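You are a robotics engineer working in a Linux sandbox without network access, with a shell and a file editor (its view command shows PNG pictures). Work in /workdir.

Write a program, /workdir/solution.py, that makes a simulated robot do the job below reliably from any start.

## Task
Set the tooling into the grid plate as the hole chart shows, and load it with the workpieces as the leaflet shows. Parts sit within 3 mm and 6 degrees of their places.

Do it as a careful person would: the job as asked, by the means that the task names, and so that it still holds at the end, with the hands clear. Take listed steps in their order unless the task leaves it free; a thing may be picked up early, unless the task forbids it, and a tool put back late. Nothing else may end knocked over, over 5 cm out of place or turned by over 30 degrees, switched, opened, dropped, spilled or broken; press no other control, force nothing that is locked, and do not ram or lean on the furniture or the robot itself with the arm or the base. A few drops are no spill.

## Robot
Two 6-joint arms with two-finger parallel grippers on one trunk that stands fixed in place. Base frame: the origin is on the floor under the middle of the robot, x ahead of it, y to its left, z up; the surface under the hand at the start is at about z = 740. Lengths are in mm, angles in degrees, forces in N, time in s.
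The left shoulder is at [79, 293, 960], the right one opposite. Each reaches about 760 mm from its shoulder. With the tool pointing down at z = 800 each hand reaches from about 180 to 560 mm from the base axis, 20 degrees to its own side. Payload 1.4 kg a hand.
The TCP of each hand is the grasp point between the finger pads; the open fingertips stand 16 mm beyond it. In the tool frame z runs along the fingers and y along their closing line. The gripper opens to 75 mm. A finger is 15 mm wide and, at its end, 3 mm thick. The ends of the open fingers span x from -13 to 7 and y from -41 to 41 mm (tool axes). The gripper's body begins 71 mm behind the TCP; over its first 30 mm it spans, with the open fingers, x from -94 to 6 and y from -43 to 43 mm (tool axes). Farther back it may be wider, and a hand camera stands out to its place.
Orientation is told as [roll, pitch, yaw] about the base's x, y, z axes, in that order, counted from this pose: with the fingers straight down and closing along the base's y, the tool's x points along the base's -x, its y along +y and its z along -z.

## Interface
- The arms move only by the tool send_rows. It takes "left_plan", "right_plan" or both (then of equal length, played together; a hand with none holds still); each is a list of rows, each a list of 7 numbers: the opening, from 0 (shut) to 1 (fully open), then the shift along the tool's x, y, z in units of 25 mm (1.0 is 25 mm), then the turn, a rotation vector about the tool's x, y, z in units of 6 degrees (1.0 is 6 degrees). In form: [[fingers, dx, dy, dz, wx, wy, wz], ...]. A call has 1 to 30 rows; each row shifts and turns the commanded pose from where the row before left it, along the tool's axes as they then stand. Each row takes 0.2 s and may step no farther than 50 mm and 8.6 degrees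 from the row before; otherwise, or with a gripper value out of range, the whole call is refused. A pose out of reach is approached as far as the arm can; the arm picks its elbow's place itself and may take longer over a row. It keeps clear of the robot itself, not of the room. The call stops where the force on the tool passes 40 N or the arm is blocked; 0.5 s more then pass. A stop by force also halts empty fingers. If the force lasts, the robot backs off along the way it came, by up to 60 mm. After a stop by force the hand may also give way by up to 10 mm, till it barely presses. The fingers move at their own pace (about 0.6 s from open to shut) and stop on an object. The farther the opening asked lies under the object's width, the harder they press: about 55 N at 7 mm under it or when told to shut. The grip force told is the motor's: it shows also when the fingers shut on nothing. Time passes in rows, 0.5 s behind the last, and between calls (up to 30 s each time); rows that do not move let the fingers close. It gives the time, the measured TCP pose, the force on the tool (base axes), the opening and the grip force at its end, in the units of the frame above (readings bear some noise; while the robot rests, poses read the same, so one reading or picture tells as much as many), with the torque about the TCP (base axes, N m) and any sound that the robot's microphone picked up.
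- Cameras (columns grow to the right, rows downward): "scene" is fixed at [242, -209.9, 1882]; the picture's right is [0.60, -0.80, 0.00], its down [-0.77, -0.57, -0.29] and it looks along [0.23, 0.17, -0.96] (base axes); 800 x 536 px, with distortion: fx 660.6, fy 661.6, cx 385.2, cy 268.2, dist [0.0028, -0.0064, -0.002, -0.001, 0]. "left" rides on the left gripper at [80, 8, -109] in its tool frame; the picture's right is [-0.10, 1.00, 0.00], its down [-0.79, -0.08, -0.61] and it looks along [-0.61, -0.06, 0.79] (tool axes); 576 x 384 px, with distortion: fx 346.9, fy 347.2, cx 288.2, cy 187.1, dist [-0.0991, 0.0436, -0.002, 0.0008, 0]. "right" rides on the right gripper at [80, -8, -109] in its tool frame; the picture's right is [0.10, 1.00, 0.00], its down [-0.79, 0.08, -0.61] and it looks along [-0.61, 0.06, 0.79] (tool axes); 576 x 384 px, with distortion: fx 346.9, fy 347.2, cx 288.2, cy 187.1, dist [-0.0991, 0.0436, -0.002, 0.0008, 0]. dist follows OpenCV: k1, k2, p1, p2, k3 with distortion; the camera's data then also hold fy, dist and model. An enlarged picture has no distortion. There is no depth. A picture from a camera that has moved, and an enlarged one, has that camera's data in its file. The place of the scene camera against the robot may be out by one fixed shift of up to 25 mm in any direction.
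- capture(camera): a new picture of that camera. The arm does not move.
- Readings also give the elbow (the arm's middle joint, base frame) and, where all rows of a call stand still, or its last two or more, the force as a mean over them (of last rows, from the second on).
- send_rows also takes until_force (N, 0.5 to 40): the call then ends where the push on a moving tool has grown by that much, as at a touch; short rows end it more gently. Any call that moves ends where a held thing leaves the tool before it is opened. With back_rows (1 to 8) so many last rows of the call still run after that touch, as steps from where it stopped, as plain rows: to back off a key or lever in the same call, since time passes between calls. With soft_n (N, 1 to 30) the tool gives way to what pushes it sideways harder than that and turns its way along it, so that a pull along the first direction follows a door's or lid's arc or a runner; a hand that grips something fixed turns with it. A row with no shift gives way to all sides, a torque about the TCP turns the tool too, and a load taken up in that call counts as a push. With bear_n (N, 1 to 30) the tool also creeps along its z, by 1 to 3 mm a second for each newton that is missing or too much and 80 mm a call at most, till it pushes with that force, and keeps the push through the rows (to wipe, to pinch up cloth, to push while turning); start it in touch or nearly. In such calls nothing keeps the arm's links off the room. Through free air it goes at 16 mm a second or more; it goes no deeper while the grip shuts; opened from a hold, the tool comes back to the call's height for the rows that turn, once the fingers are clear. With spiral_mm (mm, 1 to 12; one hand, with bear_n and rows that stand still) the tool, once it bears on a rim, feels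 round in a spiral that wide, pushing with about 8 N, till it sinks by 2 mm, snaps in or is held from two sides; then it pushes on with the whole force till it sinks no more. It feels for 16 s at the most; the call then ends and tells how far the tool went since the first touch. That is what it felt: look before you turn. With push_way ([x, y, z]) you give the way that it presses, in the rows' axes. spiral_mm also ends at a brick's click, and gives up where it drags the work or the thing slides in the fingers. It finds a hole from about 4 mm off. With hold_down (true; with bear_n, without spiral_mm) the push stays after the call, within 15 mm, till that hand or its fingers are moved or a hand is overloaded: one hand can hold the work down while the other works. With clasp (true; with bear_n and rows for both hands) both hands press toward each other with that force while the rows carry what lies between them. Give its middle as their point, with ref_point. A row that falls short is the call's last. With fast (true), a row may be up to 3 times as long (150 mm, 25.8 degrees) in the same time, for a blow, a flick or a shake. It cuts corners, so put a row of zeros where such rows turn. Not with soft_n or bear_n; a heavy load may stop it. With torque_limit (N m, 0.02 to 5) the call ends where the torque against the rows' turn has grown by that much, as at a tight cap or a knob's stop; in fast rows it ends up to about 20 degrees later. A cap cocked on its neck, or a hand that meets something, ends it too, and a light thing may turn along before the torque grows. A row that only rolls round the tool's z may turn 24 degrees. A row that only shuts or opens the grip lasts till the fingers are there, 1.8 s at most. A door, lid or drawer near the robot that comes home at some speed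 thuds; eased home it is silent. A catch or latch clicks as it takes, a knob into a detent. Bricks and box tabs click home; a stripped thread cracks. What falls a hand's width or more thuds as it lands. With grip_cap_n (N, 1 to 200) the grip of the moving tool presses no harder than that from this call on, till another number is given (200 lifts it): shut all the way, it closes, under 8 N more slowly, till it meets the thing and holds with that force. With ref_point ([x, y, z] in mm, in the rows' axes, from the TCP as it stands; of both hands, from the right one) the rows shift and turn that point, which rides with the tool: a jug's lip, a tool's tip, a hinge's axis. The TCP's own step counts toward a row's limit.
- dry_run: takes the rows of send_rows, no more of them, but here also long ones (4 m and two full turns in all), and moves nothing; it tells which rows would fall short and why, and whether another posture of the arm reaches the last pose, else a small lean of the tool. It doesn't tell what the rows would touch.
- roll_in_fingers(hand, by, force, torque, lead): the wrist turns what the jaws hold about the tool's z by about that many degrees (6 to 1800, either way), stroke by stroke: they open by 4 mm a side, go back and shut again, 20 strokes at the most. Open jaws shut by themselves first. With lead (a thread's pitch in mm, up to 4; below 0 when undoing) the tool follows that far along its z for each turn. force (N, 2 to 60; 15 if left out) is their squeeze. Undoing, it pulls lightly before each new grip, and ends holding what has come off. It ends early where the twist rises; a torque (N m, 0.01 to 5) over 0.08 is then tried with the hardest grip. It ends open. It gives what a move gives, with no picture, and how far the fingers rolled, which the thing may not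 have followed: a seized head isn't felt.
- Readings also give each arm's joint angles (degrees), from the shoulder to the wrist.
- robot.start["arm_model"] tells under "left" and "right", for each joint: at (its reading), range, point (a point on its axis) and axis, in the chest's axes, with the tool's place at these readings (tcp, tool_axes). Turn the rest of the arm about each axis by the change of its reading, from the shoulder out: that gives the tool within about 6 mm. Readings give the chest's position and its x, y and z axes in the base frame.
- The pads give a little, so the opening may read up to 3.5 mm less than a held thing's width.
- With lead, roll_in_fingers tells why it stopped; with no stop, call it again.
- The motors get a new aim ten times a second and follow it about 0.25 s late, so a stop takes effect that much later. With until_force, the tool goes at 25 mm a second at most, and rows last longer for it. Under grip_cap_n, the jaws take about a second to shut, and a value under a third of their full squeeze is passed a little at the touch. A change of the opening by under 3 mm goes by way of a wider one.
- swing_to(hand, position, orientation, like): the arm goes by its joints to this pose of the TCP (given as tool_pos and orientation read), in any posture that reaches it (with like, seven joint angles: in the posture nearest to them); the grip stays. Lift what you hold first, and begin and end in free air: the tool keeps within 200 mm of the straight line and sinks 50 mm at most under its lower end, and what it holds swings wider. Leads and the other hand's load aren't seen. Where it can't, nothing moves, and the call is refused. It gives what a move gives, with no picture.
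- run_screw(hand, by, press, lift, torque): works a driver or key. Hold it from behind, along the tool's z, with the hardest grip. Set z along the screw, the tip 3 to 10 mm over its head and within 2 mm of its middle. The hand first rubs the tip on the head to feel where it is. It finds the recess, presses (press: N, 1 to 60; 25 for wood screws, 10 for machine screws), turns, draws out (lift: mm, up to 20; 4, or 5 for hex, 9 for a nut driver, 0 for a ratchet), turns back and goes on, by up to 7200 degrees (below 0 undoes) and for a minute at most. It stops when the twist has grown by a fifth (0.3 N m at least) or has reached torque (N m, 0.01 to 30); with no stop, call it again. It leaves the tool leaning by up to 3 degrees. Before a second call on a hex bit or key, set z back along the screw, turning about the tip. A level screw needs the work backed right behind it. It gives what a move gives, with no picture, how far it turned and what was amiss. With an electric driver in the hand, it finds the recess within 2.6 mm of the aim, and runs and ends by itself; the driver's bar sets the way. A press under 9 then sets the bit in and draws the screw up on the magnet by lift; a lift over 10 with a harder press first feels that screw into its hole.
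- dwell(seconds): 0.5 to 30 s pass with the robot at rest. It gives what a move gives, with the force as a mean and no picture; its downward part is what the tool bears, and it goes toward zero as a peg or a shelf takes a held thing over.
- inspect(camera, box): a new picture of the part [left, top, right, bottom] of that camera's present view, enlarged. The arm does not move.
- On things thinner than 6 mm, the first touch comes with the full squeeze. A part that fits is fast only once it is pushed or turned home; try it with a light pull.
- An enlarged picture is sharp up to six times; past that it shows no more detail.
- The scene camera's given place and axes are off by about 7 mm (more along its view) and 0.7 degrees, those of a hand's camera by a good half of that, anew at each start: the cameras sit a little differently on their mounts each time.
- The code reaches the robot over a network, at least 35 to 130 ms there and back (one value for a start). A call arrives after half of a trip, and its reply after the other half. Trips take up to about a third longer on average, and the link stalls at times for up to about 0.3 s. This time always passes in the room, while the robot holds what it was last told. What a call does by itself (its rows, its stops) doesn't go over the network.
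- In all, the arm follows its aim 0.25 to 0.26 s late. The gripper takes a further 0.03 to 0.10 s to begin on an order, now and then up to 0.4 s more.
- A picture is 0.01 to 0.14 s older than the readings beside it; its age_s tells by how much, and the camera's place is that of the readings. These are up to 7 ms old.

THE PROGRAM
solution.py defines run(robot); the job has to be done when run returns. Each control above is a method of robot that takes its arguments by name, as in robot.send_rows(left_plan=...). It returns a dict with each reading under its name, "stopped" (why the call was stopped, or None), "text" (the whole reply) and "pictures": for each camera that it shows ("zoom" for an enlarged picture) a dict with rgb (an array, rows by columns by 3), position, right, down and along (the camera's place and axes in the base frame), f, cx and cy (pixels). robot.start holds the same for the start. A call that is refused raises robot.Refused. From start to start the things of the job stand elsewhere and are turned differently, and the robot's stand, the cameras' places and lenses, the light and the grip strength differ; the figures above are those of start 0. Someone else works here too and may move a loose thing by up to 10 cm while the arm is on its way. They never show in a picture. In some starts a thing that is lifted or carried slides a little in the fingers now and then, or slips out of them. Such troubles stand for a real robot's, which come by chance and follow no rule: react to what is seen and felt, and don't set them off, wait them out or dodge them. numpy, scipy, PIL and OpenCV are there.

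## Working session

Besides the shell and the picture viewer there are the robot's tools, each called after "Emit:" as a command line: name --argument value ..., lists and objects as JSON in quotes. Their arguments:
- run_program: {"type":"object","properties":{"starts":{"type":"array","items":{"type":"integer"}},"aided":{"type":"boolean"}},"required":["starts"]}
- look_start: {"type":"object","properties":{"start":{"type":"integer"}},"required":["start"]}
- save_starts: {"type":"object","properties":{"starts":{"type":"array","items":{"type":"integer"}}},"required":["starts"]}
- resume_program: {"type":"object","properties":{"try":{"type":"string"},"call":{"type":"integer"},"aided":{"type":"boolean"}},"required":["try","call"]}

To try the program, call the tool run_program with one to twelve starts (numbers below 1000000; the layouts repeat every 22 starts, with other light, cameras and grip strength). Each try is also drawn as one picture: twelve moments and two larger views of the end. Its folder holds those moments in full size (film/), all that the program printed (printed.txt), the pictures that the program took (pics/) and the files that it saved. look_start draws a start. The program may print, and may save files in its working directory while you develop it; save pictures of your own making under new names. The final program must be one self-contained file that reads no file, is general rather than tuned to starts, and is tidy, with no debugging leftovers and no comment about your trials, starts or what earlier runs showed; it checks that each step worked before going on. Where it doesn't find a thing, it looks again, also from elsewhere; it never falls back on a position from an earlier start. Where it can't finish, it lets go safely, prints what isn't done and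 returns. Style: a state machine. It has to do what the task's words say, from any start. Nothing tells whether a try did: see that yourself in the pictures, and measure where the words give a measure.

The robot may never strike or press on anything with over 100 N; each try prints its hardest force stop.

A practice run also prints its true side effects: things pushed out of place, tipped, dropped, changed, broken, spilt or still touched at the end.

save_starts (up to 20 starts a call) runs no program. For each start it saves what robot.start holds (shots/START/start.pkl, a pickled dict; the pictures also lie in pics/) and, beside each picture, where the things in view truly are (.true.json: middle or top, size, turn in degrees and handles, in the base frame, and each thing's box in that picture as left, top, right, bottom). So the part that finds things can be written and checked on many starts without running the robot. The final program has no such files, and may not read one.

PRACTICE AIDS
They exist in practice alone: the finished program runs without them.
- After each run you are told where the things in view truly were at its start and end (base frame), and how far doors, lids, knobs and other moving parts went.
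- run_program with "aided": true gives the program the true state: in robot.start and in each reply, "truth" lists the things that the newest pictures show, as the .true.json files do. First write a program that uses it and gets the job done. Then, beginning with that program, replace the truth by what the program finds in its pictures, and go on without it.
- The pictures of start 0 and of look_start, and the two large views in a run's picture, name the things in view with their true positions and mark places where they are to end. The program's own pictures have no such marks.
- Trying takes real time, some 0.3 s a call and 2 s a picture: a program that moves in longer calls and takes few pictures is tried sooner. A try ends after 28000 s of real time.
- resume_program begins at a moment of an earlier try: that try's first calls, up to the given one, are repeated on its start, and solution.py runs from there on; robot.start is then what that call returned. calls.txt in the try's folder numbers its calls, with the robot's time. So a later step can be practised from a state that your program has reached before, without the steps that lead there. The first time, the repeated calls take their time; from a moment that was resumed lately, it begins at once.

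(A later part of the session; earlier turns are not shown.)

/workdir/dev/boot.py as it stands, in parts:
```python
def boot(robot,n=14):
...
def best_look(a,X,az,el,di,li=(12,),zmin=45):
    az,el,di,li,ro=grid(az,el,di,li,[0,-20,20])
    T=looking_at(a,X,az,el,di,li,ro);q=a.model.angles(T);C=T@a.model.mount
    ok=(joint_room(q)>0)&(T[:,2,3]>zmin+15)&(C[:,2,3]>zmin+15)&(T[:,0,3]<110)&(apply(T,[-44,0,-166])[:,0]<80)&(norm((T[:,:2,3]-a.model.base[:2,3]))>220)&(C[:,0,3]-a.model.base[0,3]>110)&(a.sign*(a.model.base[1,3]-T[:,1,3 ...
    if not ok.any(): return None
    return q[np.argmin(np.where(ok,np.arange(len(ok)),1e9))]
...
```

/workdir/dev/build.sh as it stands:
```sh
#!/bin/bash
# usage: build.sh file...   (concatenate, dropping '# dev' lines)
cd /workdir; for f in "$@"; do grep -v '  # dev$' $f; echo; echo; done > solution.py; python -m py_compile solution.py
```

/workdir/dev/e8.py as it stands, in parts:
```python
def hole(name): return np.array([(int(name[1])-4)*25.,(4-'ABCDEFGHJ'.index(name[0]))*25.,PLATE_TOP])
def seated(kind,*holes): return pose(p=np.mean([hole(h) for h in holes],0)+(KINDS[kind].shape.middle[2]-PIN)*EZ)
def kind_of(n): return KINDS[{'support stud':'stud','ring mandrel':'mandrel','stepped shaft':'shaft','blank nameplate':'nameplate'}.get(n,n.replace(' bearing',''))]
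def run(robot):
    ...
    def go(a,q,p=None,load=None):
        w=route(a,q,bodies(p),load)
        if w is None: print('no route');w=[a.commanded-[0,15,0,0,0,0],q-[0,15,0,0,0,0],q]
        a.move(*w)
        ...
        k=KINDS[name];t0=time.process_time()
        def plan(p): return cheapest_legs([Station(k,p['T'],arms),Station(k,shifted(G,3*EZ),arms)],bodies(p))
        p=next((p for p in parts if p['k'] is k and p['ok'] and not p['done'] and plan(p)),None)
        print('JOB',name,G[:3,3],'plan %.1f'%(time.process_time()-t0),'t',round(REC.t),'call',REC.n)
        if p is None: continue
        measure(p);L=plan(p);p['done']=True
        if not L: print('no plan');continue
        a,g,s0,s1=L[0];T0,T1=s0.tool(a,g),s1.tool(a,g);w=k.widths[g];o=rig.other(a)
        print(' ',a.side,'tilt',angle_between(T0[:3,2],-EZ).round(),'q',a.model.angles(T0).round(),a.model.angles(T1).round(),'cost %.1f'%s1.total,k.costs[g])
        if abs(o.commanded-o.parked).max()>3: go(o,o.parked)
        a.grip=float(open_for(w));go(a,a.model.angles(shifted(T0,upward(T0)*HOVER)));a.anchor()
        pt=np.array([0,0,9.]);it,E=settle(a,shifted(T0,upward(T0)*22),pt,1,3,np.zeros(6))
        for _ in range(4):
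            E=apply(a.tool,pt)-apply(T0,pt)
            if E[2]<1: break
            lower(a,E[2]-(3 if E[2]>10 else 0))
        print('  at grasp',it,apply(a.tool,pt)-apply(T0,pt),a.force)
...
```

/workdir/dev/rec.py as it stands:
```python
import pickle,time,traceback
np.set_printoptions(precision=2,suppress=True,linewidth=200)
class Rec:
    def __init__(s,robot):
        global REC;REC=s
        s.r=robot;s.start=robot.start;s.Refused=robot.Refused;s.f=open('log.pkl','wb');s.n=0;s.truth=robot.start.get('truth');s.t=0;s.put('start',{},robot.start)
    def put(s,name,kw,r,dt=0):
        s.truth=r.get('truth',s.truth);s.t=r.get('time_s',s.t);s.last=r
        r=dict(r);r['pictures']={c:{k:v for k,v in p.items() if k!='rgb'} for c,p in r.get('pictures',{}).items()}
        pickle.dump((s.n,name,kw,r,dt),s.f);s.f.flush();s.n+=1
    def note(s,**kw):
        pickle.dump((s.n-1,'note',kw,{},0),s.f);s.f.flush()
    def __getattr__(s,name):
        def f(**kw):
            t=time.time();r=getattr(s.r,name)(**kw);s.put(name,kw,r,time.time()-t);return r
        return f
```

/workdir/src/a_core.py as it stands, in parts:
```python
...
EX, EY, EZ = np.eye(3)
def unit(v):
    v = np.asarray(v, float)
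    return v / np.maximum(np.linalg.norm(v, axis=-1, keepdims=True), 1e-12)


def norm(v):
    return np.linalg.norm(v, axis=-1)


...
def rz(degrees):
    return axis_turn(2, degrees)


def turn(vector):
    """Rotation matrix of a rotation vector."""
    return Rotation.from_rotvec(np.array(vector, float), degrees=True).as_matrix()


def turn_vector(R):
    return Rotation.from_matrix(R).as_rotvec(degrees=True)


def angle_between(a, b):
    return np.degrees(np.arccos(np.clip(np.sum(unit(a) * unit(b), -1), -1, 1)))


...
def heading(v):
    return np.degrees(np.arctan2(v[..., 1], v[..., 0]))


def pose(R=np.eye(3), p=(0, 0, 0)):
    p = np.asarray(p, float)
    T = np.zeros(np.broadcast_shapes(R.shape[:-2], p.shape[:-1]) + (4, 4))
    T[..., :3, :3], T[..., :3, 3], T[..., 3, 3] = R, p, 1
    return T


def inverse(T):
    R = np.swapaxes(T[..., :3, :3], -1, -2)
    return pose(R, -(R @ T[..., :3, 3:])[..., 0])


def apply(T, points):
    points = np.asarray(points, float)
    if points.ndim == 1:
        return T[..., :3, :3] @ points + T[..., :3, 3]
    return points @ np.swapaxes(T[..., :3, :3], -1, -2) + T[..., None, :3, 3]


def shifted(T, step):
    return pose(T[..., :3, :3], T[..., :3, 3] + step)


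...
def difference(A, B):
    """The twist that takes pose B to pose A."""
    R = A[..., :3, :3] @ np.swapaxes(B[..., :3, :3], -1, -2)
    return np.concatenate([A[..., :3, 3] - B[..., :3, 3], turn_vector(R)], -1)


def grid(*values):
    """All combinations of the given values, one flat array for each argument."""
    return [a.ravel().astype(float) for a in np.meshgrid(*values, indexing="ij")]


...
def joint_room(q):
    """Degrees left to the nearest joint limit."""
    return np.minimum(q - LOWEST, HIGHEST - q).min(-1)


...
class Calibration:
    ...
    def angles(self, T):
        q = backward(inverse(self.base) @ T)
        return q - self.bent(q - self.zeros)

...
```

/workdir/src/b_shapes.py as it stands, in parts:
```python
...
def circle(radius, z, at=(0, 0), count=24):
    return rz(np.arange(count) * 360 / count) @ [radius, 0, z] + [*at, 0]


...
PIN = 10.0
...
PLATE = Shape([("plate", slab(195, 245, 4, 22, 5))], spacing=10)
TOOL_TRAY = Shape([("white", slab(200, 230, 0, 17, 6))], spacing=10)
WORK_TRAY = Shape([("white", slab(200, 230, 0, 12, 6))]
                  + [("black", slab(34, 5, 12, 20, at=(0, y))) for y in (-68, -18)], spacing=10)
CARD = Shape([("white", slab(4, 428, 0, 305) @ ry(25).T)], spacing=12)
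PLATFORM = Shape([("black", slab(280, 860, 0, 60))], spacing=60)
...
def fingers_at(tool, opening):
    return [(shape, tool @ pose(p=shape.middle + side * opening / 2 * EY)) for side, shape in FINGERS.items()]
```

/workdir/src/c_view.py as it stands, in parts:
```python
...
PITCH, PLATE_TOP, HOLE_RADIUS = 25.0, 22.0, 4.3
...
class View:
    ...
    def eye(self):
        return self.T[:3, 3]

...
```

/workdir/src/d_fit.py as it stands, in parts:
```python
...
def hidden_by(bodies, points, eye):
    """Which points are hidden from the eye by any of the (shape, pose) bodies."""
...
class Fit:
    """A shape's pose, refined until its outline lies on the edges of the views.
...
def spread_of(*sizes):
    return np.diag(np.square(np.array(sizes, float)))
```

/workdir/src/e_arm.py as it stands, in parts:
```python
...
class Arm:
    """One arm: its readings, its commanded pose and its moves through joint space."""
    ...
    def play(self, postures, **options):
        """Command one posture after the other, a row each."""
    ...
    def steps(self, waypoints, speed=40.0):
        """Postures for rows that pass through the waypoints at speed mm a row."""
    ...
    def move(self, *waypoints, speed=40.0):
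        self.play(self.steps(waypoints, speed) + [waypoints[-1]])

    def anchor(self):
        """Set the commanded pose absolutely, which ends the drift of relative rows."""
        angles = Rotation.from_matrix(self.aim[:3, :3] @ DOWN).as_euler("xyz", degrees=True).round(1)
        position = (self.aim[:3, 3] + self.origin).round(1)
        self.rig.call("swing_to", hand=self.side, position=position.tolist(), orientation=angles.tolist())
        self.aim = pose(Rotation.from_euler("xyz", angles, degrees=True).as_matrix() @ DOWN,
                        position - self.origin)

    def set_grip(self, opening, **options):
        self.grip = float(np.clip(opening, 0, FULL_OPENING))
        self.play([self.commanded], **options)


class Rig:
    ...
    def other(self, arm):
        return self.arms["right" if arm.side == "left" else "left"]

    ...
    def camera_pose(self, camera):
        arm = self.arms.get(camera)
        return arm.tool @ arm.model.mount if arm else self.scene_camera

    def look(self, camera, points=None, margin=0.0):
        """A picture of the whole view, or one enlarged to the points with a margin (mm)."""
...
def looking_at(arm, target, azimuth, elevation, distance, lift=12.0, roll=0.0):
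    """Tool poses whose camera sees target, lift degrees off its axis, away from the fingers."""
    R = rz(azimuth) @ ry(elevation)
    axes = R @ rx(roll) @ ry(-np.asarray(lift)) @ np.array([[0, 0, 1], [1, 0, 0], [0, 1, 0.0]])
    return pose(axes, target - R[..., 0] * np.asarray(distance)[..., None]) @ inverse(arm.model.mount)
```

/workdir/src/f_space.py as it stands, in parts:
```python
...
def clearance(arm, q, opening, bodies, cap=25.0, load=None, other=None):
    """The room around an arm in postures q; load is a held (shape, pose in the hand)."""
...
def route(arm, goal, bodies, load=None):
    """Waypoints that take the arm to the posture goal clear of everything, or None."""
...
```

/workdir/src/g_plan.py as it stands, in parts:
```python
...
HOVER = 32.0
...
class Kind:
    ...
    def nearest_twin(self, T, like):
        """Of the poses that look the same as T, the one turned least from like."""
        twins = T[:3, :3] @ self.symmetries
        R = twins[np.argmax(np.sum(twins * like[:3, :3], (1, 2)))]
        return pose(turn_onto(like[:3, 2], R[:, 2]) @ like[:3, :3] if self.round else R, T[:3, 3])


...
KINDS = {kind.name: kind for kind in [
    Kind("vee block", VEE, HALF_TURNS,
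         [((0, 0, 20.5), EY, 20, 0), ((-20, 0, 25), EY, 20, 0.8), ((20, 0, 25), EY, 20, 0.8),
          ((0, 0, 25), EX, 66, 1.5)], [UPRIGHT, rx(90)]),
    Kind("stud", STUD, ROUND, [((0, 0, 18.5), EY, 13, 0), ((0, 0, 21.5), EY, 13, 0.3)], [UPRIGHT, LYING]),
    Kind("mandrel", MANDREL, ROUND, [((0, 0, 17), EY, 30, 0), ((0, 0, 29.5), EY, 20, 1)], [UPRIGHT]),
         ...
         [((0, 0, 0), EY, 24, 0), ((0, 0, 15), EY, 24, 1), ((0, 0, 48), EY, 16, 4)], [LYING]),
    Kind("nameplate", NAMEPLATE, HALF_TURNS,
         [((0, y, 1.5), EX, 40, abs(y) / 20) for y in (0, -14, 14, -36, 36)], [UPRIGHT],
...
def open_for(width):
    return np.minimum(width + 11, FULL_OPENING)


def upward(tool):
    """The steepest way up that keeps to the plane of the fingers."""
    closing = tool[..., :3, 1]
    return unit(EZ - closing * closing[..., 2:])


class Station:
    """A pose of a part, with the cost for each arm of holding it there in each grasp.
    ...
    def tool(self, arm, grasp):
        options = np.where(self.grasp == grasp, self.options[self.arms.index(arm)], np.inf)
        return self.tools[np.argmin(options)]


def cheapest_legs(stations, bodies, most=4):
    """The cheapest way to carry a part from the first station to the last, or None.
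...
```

```bash
cd /workdir; cut -c1-150 runs/012_start12/printed.txt | head -90
```

```text
plate [509.12  69.23  22.  ] 0.45715710623745665 [ -5.57  -5.68 -16.91   0.12  -0.45   0.  ] [1.16 1.25 0.79 0.05 0.05 0.02]
[-29.59   3.83   0.69  -0.1   -1.03  -0.5   -0.06   0.64  -0.12  -2.41   0.24   0.21   0.    -0.01   0.01  -0.06  -0.03   0.     5.81   1.08  -5.83  -
no plate [ 42.38  66.33 -53.94 -33.12   0.32  58.43]
[-18.13   2.33  -1.4    0.01  -1.33  -0.32  -0.04   0.88  -0.     1.58  -0.16  -0.12   0.    -0.01  -0.01  -0.     0.22   0.    -0.07  -0.66   0.27  -
JOB vee block [ 50. 100.  30.] plan 0.0 t 144 call 55
 measured vee block [131.8  275.44  17.83] [ 13.59 -14.    -0.17] 0.81
  left tilt 48.0 q [ 10.  63. -22. -80. -27. -27.] [ -3.  76. -56. -20. -48. -85.] cost 4.6 1.5
  at grasp 2 [-2.25 -0.29 -0.62] [ 0.1 -0.4  1.1]
  opening 65.6 66 55.9
  in hand [ 1.78  0.32  0.06 -0.08  0.13  0.03] 0.78 [0.07 0.2  0.07 0.24 0.09 0.28] 65.6
  peck 3 [-0.75  0.05 13.39] -> [-0.21 -0.58 10.35] [-2.2  0.3  2. ] 78
  spiral [  3.6  -10.91  10.32] [-0.4  0.3 -0.5] ['time_s: 199.2', "left joints allow a turn about the tool's z of: [30.0, -10.0]", 'the left tool wen
  peck 3 [-0.92  1.01 15.62] -> [-0.31  0.97 10.28] [-2.4  0.6  1.8] 86
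  peck 3 [ 2.06  0.26 21.18] -> [ 2.58  0.21 10.12] [-8.7 -0.6  0.3] 92
  peck 2 [-2.03 -0.19 14.51] -> [-1.69 -0.38  9.77] [-1.1 -0.6  1.5] 97
  peck 3 [-1.13  0.58 12.98] -> [-0.31  0.68 10.02] [1.5 0.9 1.1] 103
  peck 3 [ 0.24 -1.46 13.81] -> [ 1.75 -2.56 10.36] [-0.5 -0.1  1.6] 109
  peck 3 [ 0.61 -0.63 12.38] -> [ 2.67 -0.36  8.77] [-0.5 -0.5 -1. ] 115
  peck 2 [-2.37 -0.12 16.54] -> [-2.03 -0.3  10.12] [-2.3  0.5  2. ] 120
  FAILED
JOB vee block [50. 25. 30.] plan 0.0 t 277 call 124
 measured vee block [ 60.91 487.8   18.44] [6.01 3.   0.44] 0.24
  left tilt 48.0 q [ 23.  56.  -7. -94.  10.   8.] [-11.  75. -54. -30. -47. -74.] cost 3.3 1.5
  at grasp 1 [10.22  4.24  3.52] [-2.6 -1.   2.7]
  opening 0.0 66 40.3
  in hand [-1.55 -1.51  4.15  0.07 -1.9  -0.28] 0.26 [0.12 0.38 0.1  0.36 0.15 0.41] 0.0
  peck 3 [-1.88  0.17 13.63] -> [-3.36  0.64 -0.5 ] [-2.7  0.8  0.6] 148
JOB stud [-25.  100.   28.5] plan 0.1 t 323 call 151
 measured stud [-225.99  275.72   17.55] [10.73 -6.13  1.55] 0.79
  left tilt 0.0 q [  9.  26.  37. -60.   0.  -6.] [-15.  69. -47. -19.  -0.  15.] cost 0.0 0.0
  at grasp 1 [-0.85  0.22 -0.53] [-0.4 -0.8  0.7]
  opening 11.5 13 56.2
  in hand [-0.48  0.41  0.54 -0.22 -0.3  -0.05] 0.63 [0.26 0.07 0.37 0.16 0.23 0.5 ] 11.5
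  peck 1 [-0.14  0.4  14.47] -> [-0.14  0.42  9.7 ] [ 1.6 -1.1  5.8] 171
  spiral [-1.09 -2.38  9.08] [-0.8  0.4  5.2] ['time_s: 371.7', "left joints allow a turn about the tool's z of: [130.0, -100.0]", 'the left tool went
  peck 3 [ 0.96 -0.62 16.03] -> [ 1.11 -0.63  9.43] [ 4.3 -0.8  6.1] 179
  peck 0 [ 0.93 -0.37 14.1 ] -> [0.65 0.35 4.36] [ 0.6 -0.9  1.7] 182
JOB stud [-25.   25.   28.5] plan 0.1 t 393 call 185
 measured stud [115.6  104.96  18.48] [ 0.53 -4.32  2.48] 0.22
  left tilt 36.0 q [-14.  66. -36. -63.  12.  17.] [-23.  41.  12. -86.  -4.  -5.] cost 0.8 0.3
  at grasp 1 [-1.73  1.53 -2.9 ] [-0.9  0.9  0. ]
  opening 0.0 13 41.8
  in hand [-1.26 -0.4  -0.78 -0.19  0.31  0.11] 0.14 [0.6  0.4  0.29 0.54 0.77 0.5 ] 0.0
  peck 2 [ 0.57 -0.1  15.5 ] -> [-1.01  0.46  2.56] [-0.8  0.6  6.1] 206
JOB stud [-50.  100.   28.5] plan 0.1 t 429 call 209
 measured stud [-30.83 429.01  16.76] [ 8.02 -8.24  0.76] 0.18
  left tilt 6.0 q [ 24.  66. -40. -30.   0.  -3.] [-17.  53. -18. -39.  -0.   2.] cost 0.0 0.0
  at grasp 0 [-0.17 -0.3   0.2 ] [ 0.1 -0.6  1.9]
  opening 11.8 13 56.3
  in hand [ 0.68  1.08  2.39  0.23 -1.14 -0.03] 0.21 [0.56 0.25 0.76 0.31 0.57 0.5 ] 11.8
  peck 2 [-0.45  0.49 14.53] -> [-1.34  0.79  7.45] [-0.6 -0.6  5.1] 230
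  spiral [-1.58 -1.39  6.69] [-2.5  0.4  4.3] ['time_s: 478.6', "left joints allow a turn about the tool's z of: [120.0, -120.0]", 'the left tool went
  peck 3 [-1.3   0.05 16.01] -> [-0.46  0.08  7.23] [-0.2 -1.1  5.5] 238
  peck 3 [ 2.22  0.96 15.77] -> [1.1  1.29 7.4 ] [ 1.3 -0.2  4.9] 244
  peck 3 [-1.99  0.15 14.24] -> [-1.62 -0.03  7.42] [ 0.8 -0.6  4.4] 250
  peck 3 [-0.3   2.55 15.77] -> [0.46 2.35 7.23] [0.7 0.2 6.1] 256
  peck 2 [ 0.46 -1.42 15.21] -> [-0.76 -1.33  7.45] [ 0.4 -0.9  6.3] 261
  peck 3 [ 1.88 -0.86 15.18] -> [ 1.32 -0.62  7.4 ] [ 1.6 -0.6  6.5] 267
  peck 0 [-2.21  0.3  13.32] -> [-2.32  0.31  7.53] [ 0.9 -1.1  5.9] 270
  FAILED
JOB stud [-50.   25.   28.5] plan 0.2 t 552 call 274
 measured stud [-87.21 132.86  17.47] [ 6.7  -9.79  1.47] 0.80
  left tilt 0.0 q [ -8.  42.   8. -48.  -0.  96.] [-23.  69. -48. -19.  -1.  23.] cost 1.0 0.0
  at grasp 2 [0.05 0.35 0.31] [-0.1  0.3  0.8]
  opening 11.5 13 56.3
  in hand [ 0.7   0.37 -1.36 -0.22  0.54  0.02] 0.68 [0.24 0.06 0.35 0.16 0.23 0.5 ] 11.5
  peck 2 [ 0.55  0.08 13.61] -> [ 1.21 -0.29 10.2 ] [ 2.1 -1.5  4.5] 296
  peck 0 [-0.67  0.21 15.19] -> [ 0.14 -0.39  9.99] [ 3.6 -1.3  5.8] 299
  peck 3 [ 1.66 -1.11 15.95] -> [ 1.46 -0.98  9.88] [ 2.9 -1.6  7.1] 305
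  peck 3 [-2.43  0.66 14.35] -> [-2.    0.32  9.93] [ 2.  -1.5  6.3] 311
  peck 3 [ 0.53  1.5  14.7 ] -> [0.69 1.3  6.39] [ 0.7 -0.4  1. ] 317
  peck 3 [-0.69 -1.55 14.66] -> [-0.36 -1.68 10.17] [ 4.6 -1.   5.9] 323
  peck 3 [ 2.37 -1.11 15.75] -> [ 1.34 -0.27  9.46] [-2.2  0.4  2.4] 329
  peck 3 [-1.15  0.23 20.76] -> [-1.75  0.56  9.7 ] [-0.1  0.1  5.9] 335
  FAILED
JOB mandrel [ 25. -25.  29.] plan 0.1 t 662 call 339
 measured mandrel [-15.02 488.58  18.79] [ 4.42 -8.22  1.79] 0.16
  left tilt 24.0 q [ 29.  55. -19. -58.  -0.  -3.] [-27.  64. -39. -46.  -2.  -3.] cost 1.2 1.0
  at grasp 0 [-1.25 -0.47 -0.14] [-1.1 -0.2  0.8]
  opening 0.0 20 39.8
  in hand [-0.82  0.29 -1.61  0.12 -0.06 -0.05] 0.12 [0.55 0.39 0.58 0.52 0.71 0.5 ] 0.0
  peck 3 [-1.68  0.25 13.18] -> [-1.95  0.23  0.89] [-0.3  0.4  1. ] 360
JOB mandrel [  50. -100.   29.] plan 0.1 t 700 call 363
 measured mandrel [-155.69  132.59   17.6 ] [ 7.2  -8.21  0.6 ] 0.81
  right tilt 30.0 q [ 58.  64. -37. -60.   3.   2.] [ 27.  61. -32. -61.   2.   2.] cost 1.3 1.0
  at grasp 2 [0.49 0.61 0.62] [ 0.  -0.1  0.2]
  opening 18.2 20 55.9
  in hand [ 1.52  1.13  0.78 -0.88  1.21  0.56] 0.75 [0.15 0.12 0.13 0.16 0.17 0.48] 18.2
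  peck 3 [-0.94 -0.53 15.37] -> [0.26 0.14 9.93] [-1.1 -0.6  4.7] 388
  peck 0 [-0.43 -0.3  13.4 ] -> [-0.13  0.39  9.89] [-0.1 -0.9  2.9] 391
```

View /workdir/runs/012_start12/film.png

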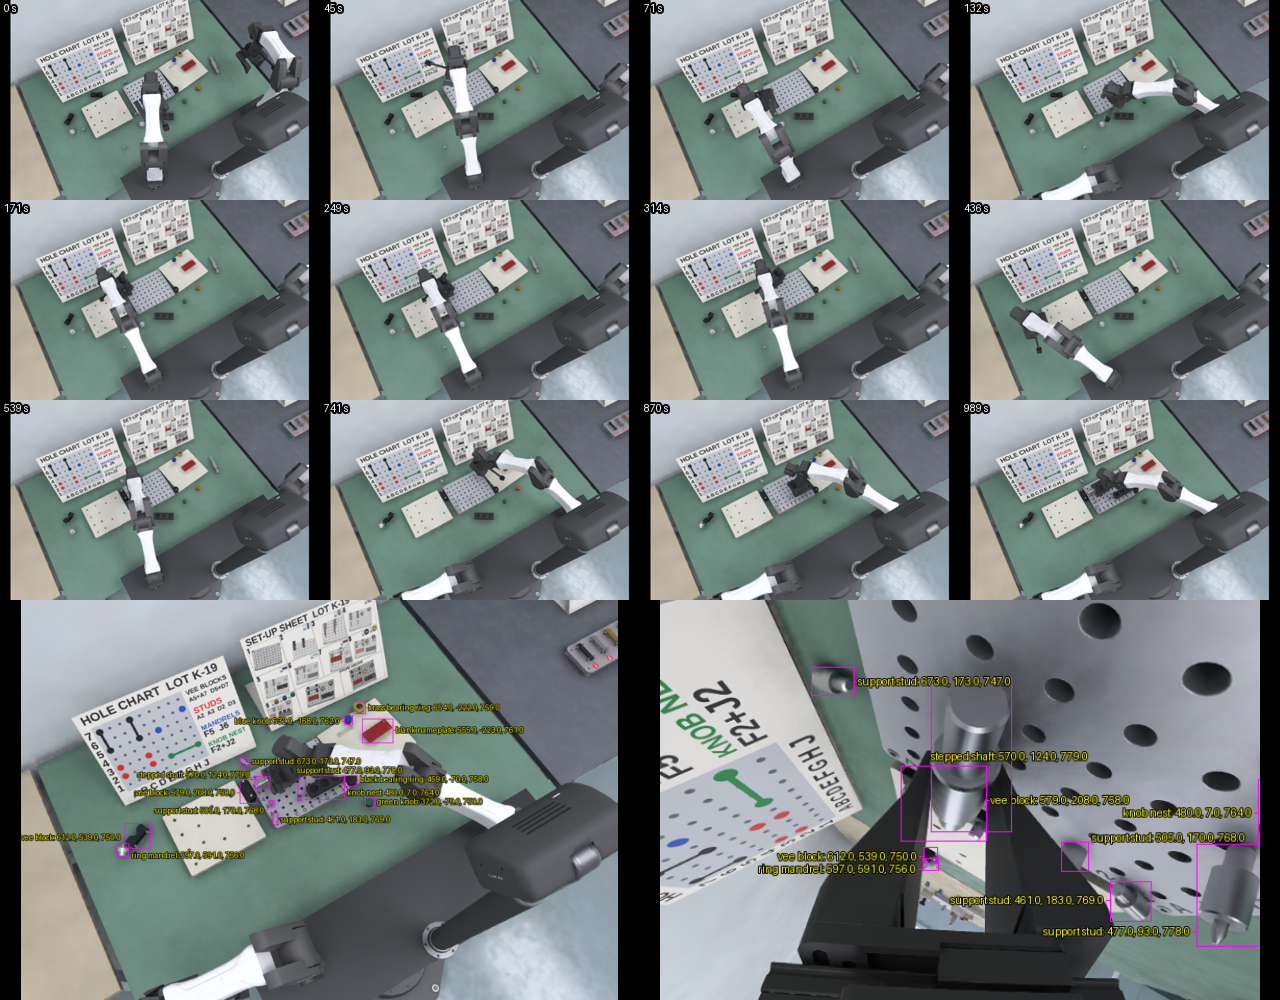

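```bash
cd /workdir
cat > dev/lab.py <<'E'
def hole(name): return np.array([(int(name[1])-4)*25.,(4-'ABCDEFGHJ'.index(name[0]))*25.,PLATE_TOP])
def seated(kind,*holes): return pose(p=np.mean([hole(h) for h in holes],0)+(KINDS[kind].shape.middle[2]-PIN)*EZ)
def kind_of(n): return KINDS[{'support stud':'stud','ring mandrel':'mandrel','stepped shaft':'shaft','blank nameplate':'nameplate'}.get(n,n.replace(' bearing',''))]
B=abs(Arm.FRICTION)
class Lab:
    def __init__(s,robot,n=10):
        s.rig=rig=boot(robot,n);s.arms=list(rig.arms.values());F=rig.F;fy=heading(F[:3,0])
        s.fixed=[(PLATE,pose(p=PLATE.middle)),(TOOL_TRAY,pose(p=TOOL_TRAY.middle+272*EY)),(WORK_TRAY,pose(p=WORK_TRAY.middle-272*EY)),(PLATFORM,F@pose(p=[30,0,863]))]+[(CARD,pose(p=CARD.middle+[150,y,0])) for y in(-230,230)]
        s.parts=[]
        for t in REC.truth:
            k=kind_of(t['name']);R=rz(fy+t['yaw']+(90 if k.name!='shaft' else 0))@k.rests[0]
            s.parts.append(dict(k=k,T=pose(R,apply(F,t['centre'])),ok=t.get('tilt',0)<2 or k.name=='shaft',done=False))
    def bodies(s,p=None): return s.fixed+[(o['k'].shape,o['T']) for o in s.parts if o is not p]
    def go(s,a,q,p=None,load=None):
        w=route(a,q,s.bodies(p),load)
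        if w is None: print('no route');w=[a.commanded-[0,15,0,0,0,0],q-[0,15,0,0,0,0],q]
        a.move(*w)
    def park(s,o):
        if abs(o.commanded-o.parked).max()>3: s.go(o,o.parked)
    def measure(s,p):
        a=min(s.arms,key=lambda a:norm(p['T'][:2,3]-a.model.base[:2,3]));s.park(s.rig.other(a))
        X=p['T'][:3,3];az0=heading(X-a.model.base[:3,3]);V=[];a.grip=75
        for az,el in ((az0+np.array([30,15,45,0]),[35,45,55,65]),(az0-np.array([40,25,55,10]),[50,45,40,60,35,70])):
            q=best_look(a,X,az,el,[180,210,240,280],li=(8,0))
            if q is None: continue
            s.go(a,q);v=s.rig.look(a.side,X,p['k'].shape.radius+18);v.doubt=.7;REC.note(view=v.T,tag='part',X=X,k=p['k'].name);V.append(v)
        G=range(-15,16,6)
        f=max((Fit(p['k'].shape,shifted(p['T'],[x,y,0]),spread_of(8,8,1,.3,.3,5),V,s.bodies(p)[6:],reaches=(8,4,2,1)) for x in G for y in G),key=lambda f:f.support)
        print(' measured',p['k'].name,f.T[:3,3],f.T[:3,3]-X,'%.2f'%f.support);p['T']=f.T;return f.support>.5
    def settle(s,a,T,pt,tol,n,bias,axis=None):
        q=a.model.angles(T)
        for it in range(n):
            a.play(a.steps([q+bias])+[q+bias+Arm.FRICTION*(-1)**k*A for k,A in enumerate(np.linspace(1.6,.6,8))]+[q+bias])
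            E=apply(a.tool,pt)-apply(T,pt);bias+=(.8 if it==0 else .4)*(q-a.q-a.slack)
            if (norm(E[:2]) if axis is None else max(abs(E@axis),norm(E[:2])/4))<tol and abs(E[2])<4: break
        return it,E
    def shift(s,a,d,n=None,R=np.eye(3),pt=(0,0,0)):
        T=a.tool;n=n or int(norm(d)/3)+1;c=apply(T,pt);w=turn_vector(R)
        path=a.model.angles(np.array([pose(turn(w*u),c+np.array(d)*u)@shifted(T,-c) for u in np.linspace(0,1,n+1)]));P=list(a.commanded+path[1:]-path[0]);a.play(P+P[-1:])
    def fetch(s,name,G):
        k=KINDS[name]
        def plan(p): return cheapest_legs([Station(k,p['T'],s.arms),Station(k,shifted(G,3*EZ),s.arms)],s.bodies(p))
        C=[(L[0][3].total,i) for i,p in enumerate(s.parts) if p['k'] is k and p['ok'] and not p['done'] and (L:=plan(p))]
        for _,i in sorted(C):
            p=s.parts[i];p['done']=True
            if not s.measure(p) or not (L:=plan(p)): continue
            a,g,s0,s1=L[0];T0,T1=s0.tool(a,g),s1.tool(a,g);w=k.widths[g];s.park(s.rig.other(a))
            print(' ',a.side,'tilt',angle_between(T0[:3,2],-EZ).round(),'q',a.model.angles(T1).round(),'cost %.1f'%s1.total,k.costs[g])
            a.grip=float(open_for(w));s.go(a,a.model.angles(shifted(T0,upward(T0)*HOVER)));a.anchor()
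            pt=np.array([0,0,9.]);s.settle(a,shifted(T0,upward(T0)*25),pt,1,3,np.zeros(6))
            for _ in range(5):
                E=apply(a.tool,pt)-apply(T0,pt)
                if E[2]<1: break
                s.shift(a,-E*[.5,.5,1]+EZ*(3 if E[2]>10 else 0))
            H=inverse(a.tool)@p['T'];a.set_grip(0);print('  at',apply(a.tool,pt)-apply(T0,pt),'opening',a.opening,w)
            a.move(a.model.angles(shifted(T0,EZ*HOVER)),speed=8)
            if a.opening<w-4: continue
            Hn=k.nearest_twin(inverse(k.grasps[g]),H);Hn[[0,2],3]=H[[0,2],3]
            s.go(a,a.model.angles(shifted(T1,EZ*HOVER)),p,(k.shape,Hn));a.anchor();a.move(a.model.angles(shifted(T1,EZ*20)),speed=8)
            s.a,s.p,s.k,s.w,s.H,s.T1,s.G=a,p,k,w,Hn,T1,G;s.inhand();return True
    def inhand(s):
        a,k,H=s.a,s.k,s.H
        v=s.rig.look(a.side,(a.tool@H)[:3,3]-8*EZ,k.shape.radius+14);v.doubt=.05;v.own_hand=fingers_at(a.tool,a.opening+.6);REC.note(view=v.T,tag='held',T=a.tool@H,k=k.name,tool=a.tool,op=a.opening)
        R6=np.kron(np.eye(2),a.tool[:3,:3]);f=Fit(k.shape,a.tool@H,R6@spread_of(2,1,2,.5,3,.5)@R6.T,[v],reaches=(4,2,1))
        s.H=inverse(a.tool)@f.T;print('  in hand',difference(s.H,H),'%.2f'%f.support,a.opening)
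        Gt=k.nearest_twin(s.G,s.T1@s.H);s.T=Gt@inverse(s.H);s.pt=apply(inverse(s.T),Gt[:3,3]-EZ*(k.shape.half[2] if k.name!='shaft' else 0))
    def err(s): return apply(s.a.tool,s.pt)-apply(s.T,s.pt)
    def observer(s,X):
        a=s.a;o=s.rig.other(a);o.grip=75
        az,el,di,li,ro=grid(np.arange(-130,131,10),[12,20,30,40],[200,260,330,400],[12,0],[0,-30,30])
        T=looking_at(o,X,az,el,di,li,ro);q=o.model.angles(T);ok=np.flatnonzero((joint_room(q)>2)&(q[:,2]>-58))
        ok=ok[clearance(o,q[ok],75,s.bodies(s.p),other=a)>20]
        own=heading(X-s.rig.camera_pose(a.side)[:3,3]);cost=di/200+el/40-2*abs(np.sin(np.radians(az-own)))
        for i in ok[np.argsort(cost[ok])]:
            if not hidden_by(fingers_at(shifted(s.T,10*EZ),s.w)+s.bodies(s.p),X+circle(5,3),(T[i]@o.model.mount)[:3,3]).any() and route(o,q[i],s.bodies(s.p)):
                s.go(o,q[i],s.p);o.move(q[i],q[i],q[i]);print('  observer',az[i]-own,el[i],di[i]);return o
    def snap(s,X,tag,**kw):
        for c in s.arms:
            v=s.rig.look(c.side,X+8*EZ,22);REC.note(view=v.T,tag=tag,T=s.a.tool@s.H,k=s.k.name,tool=s.a.tool,op=s.a.opening,E=s.err(),own=c is s.a,**kw)
E
cat > dev/e9.py <<'E'
def run(robot):
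    L=Lab(robot);rng=np.random.default_rng(1);X=hole('E3')
    if not L.fetch('stud',seated('stud','E3')): return
    a=L.a;o=L.observer(X);bias=np.zeros(6)
    for k in range(12):
        off=rng.uniform(-1,1,2)*(k>1)
        it,E0=L.settle(a,shifted(L.T,[*off,20]),L.pt,1,2,bias)
        if k==0: L.snap(X,'hover')
        L.shift(a,-EZ*(E0[2]-6));L.shift(a,-EZ*(L.err()[2]-4));print('peck',L.err(),a.force);L.snap(X,'peck')
        L.shift(a,22*EZ,3)
    L.park(o);L.inhand();u=unit((X-a.model.base[:3,3])*[1,1,0]);n=np.cross(EZ,u)
    for tilt,sg,lat in itertools.product((12,5),(1,-1),(0,1,-1)):
        R=turn(n*tilt*sg);c=apply(L.T,L.pt);T=pose(R,c-u*sg*3+n*lat+20*EZ)@shifted(L.T,-c);loc=lambda:np.array([u,n,EZ])@L.err()
        try:
            a.move(a.model.angles(T),speed=8);a.anchor();it,E0=L.settle(a,T,L.pt,.4,3,np.zeros(6),n)
            L.shift(a,-EZ*(E0[2]-6));L.shift(a,-EZ*(L.err()[2]-6));out=[loc(),a.force[2]]
            for _ in range(3): L.shift(a,u*sg*5,3);out.append(loc())
            out.append(a.force[2])
            L.shift(a,-EZ*4,5,R.T,L.pt);print('drag',tilt,sg,*out,'up',loc(),'%.1f'%angle_between((a.tool@L.H)[:3,2],EZ))
            a.move(a.model.angles(a.tool),speed=8);L.shift(a,30*EZ,4)
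        except Stopped as e: print('STOP',e);a.anchor()
    L.inhand()
E
dev/build.sh src/[a-g]_*.py dev/rec.py dev/boot.py dev/lab.py dev/e9.py
```

```text
(no output)
```

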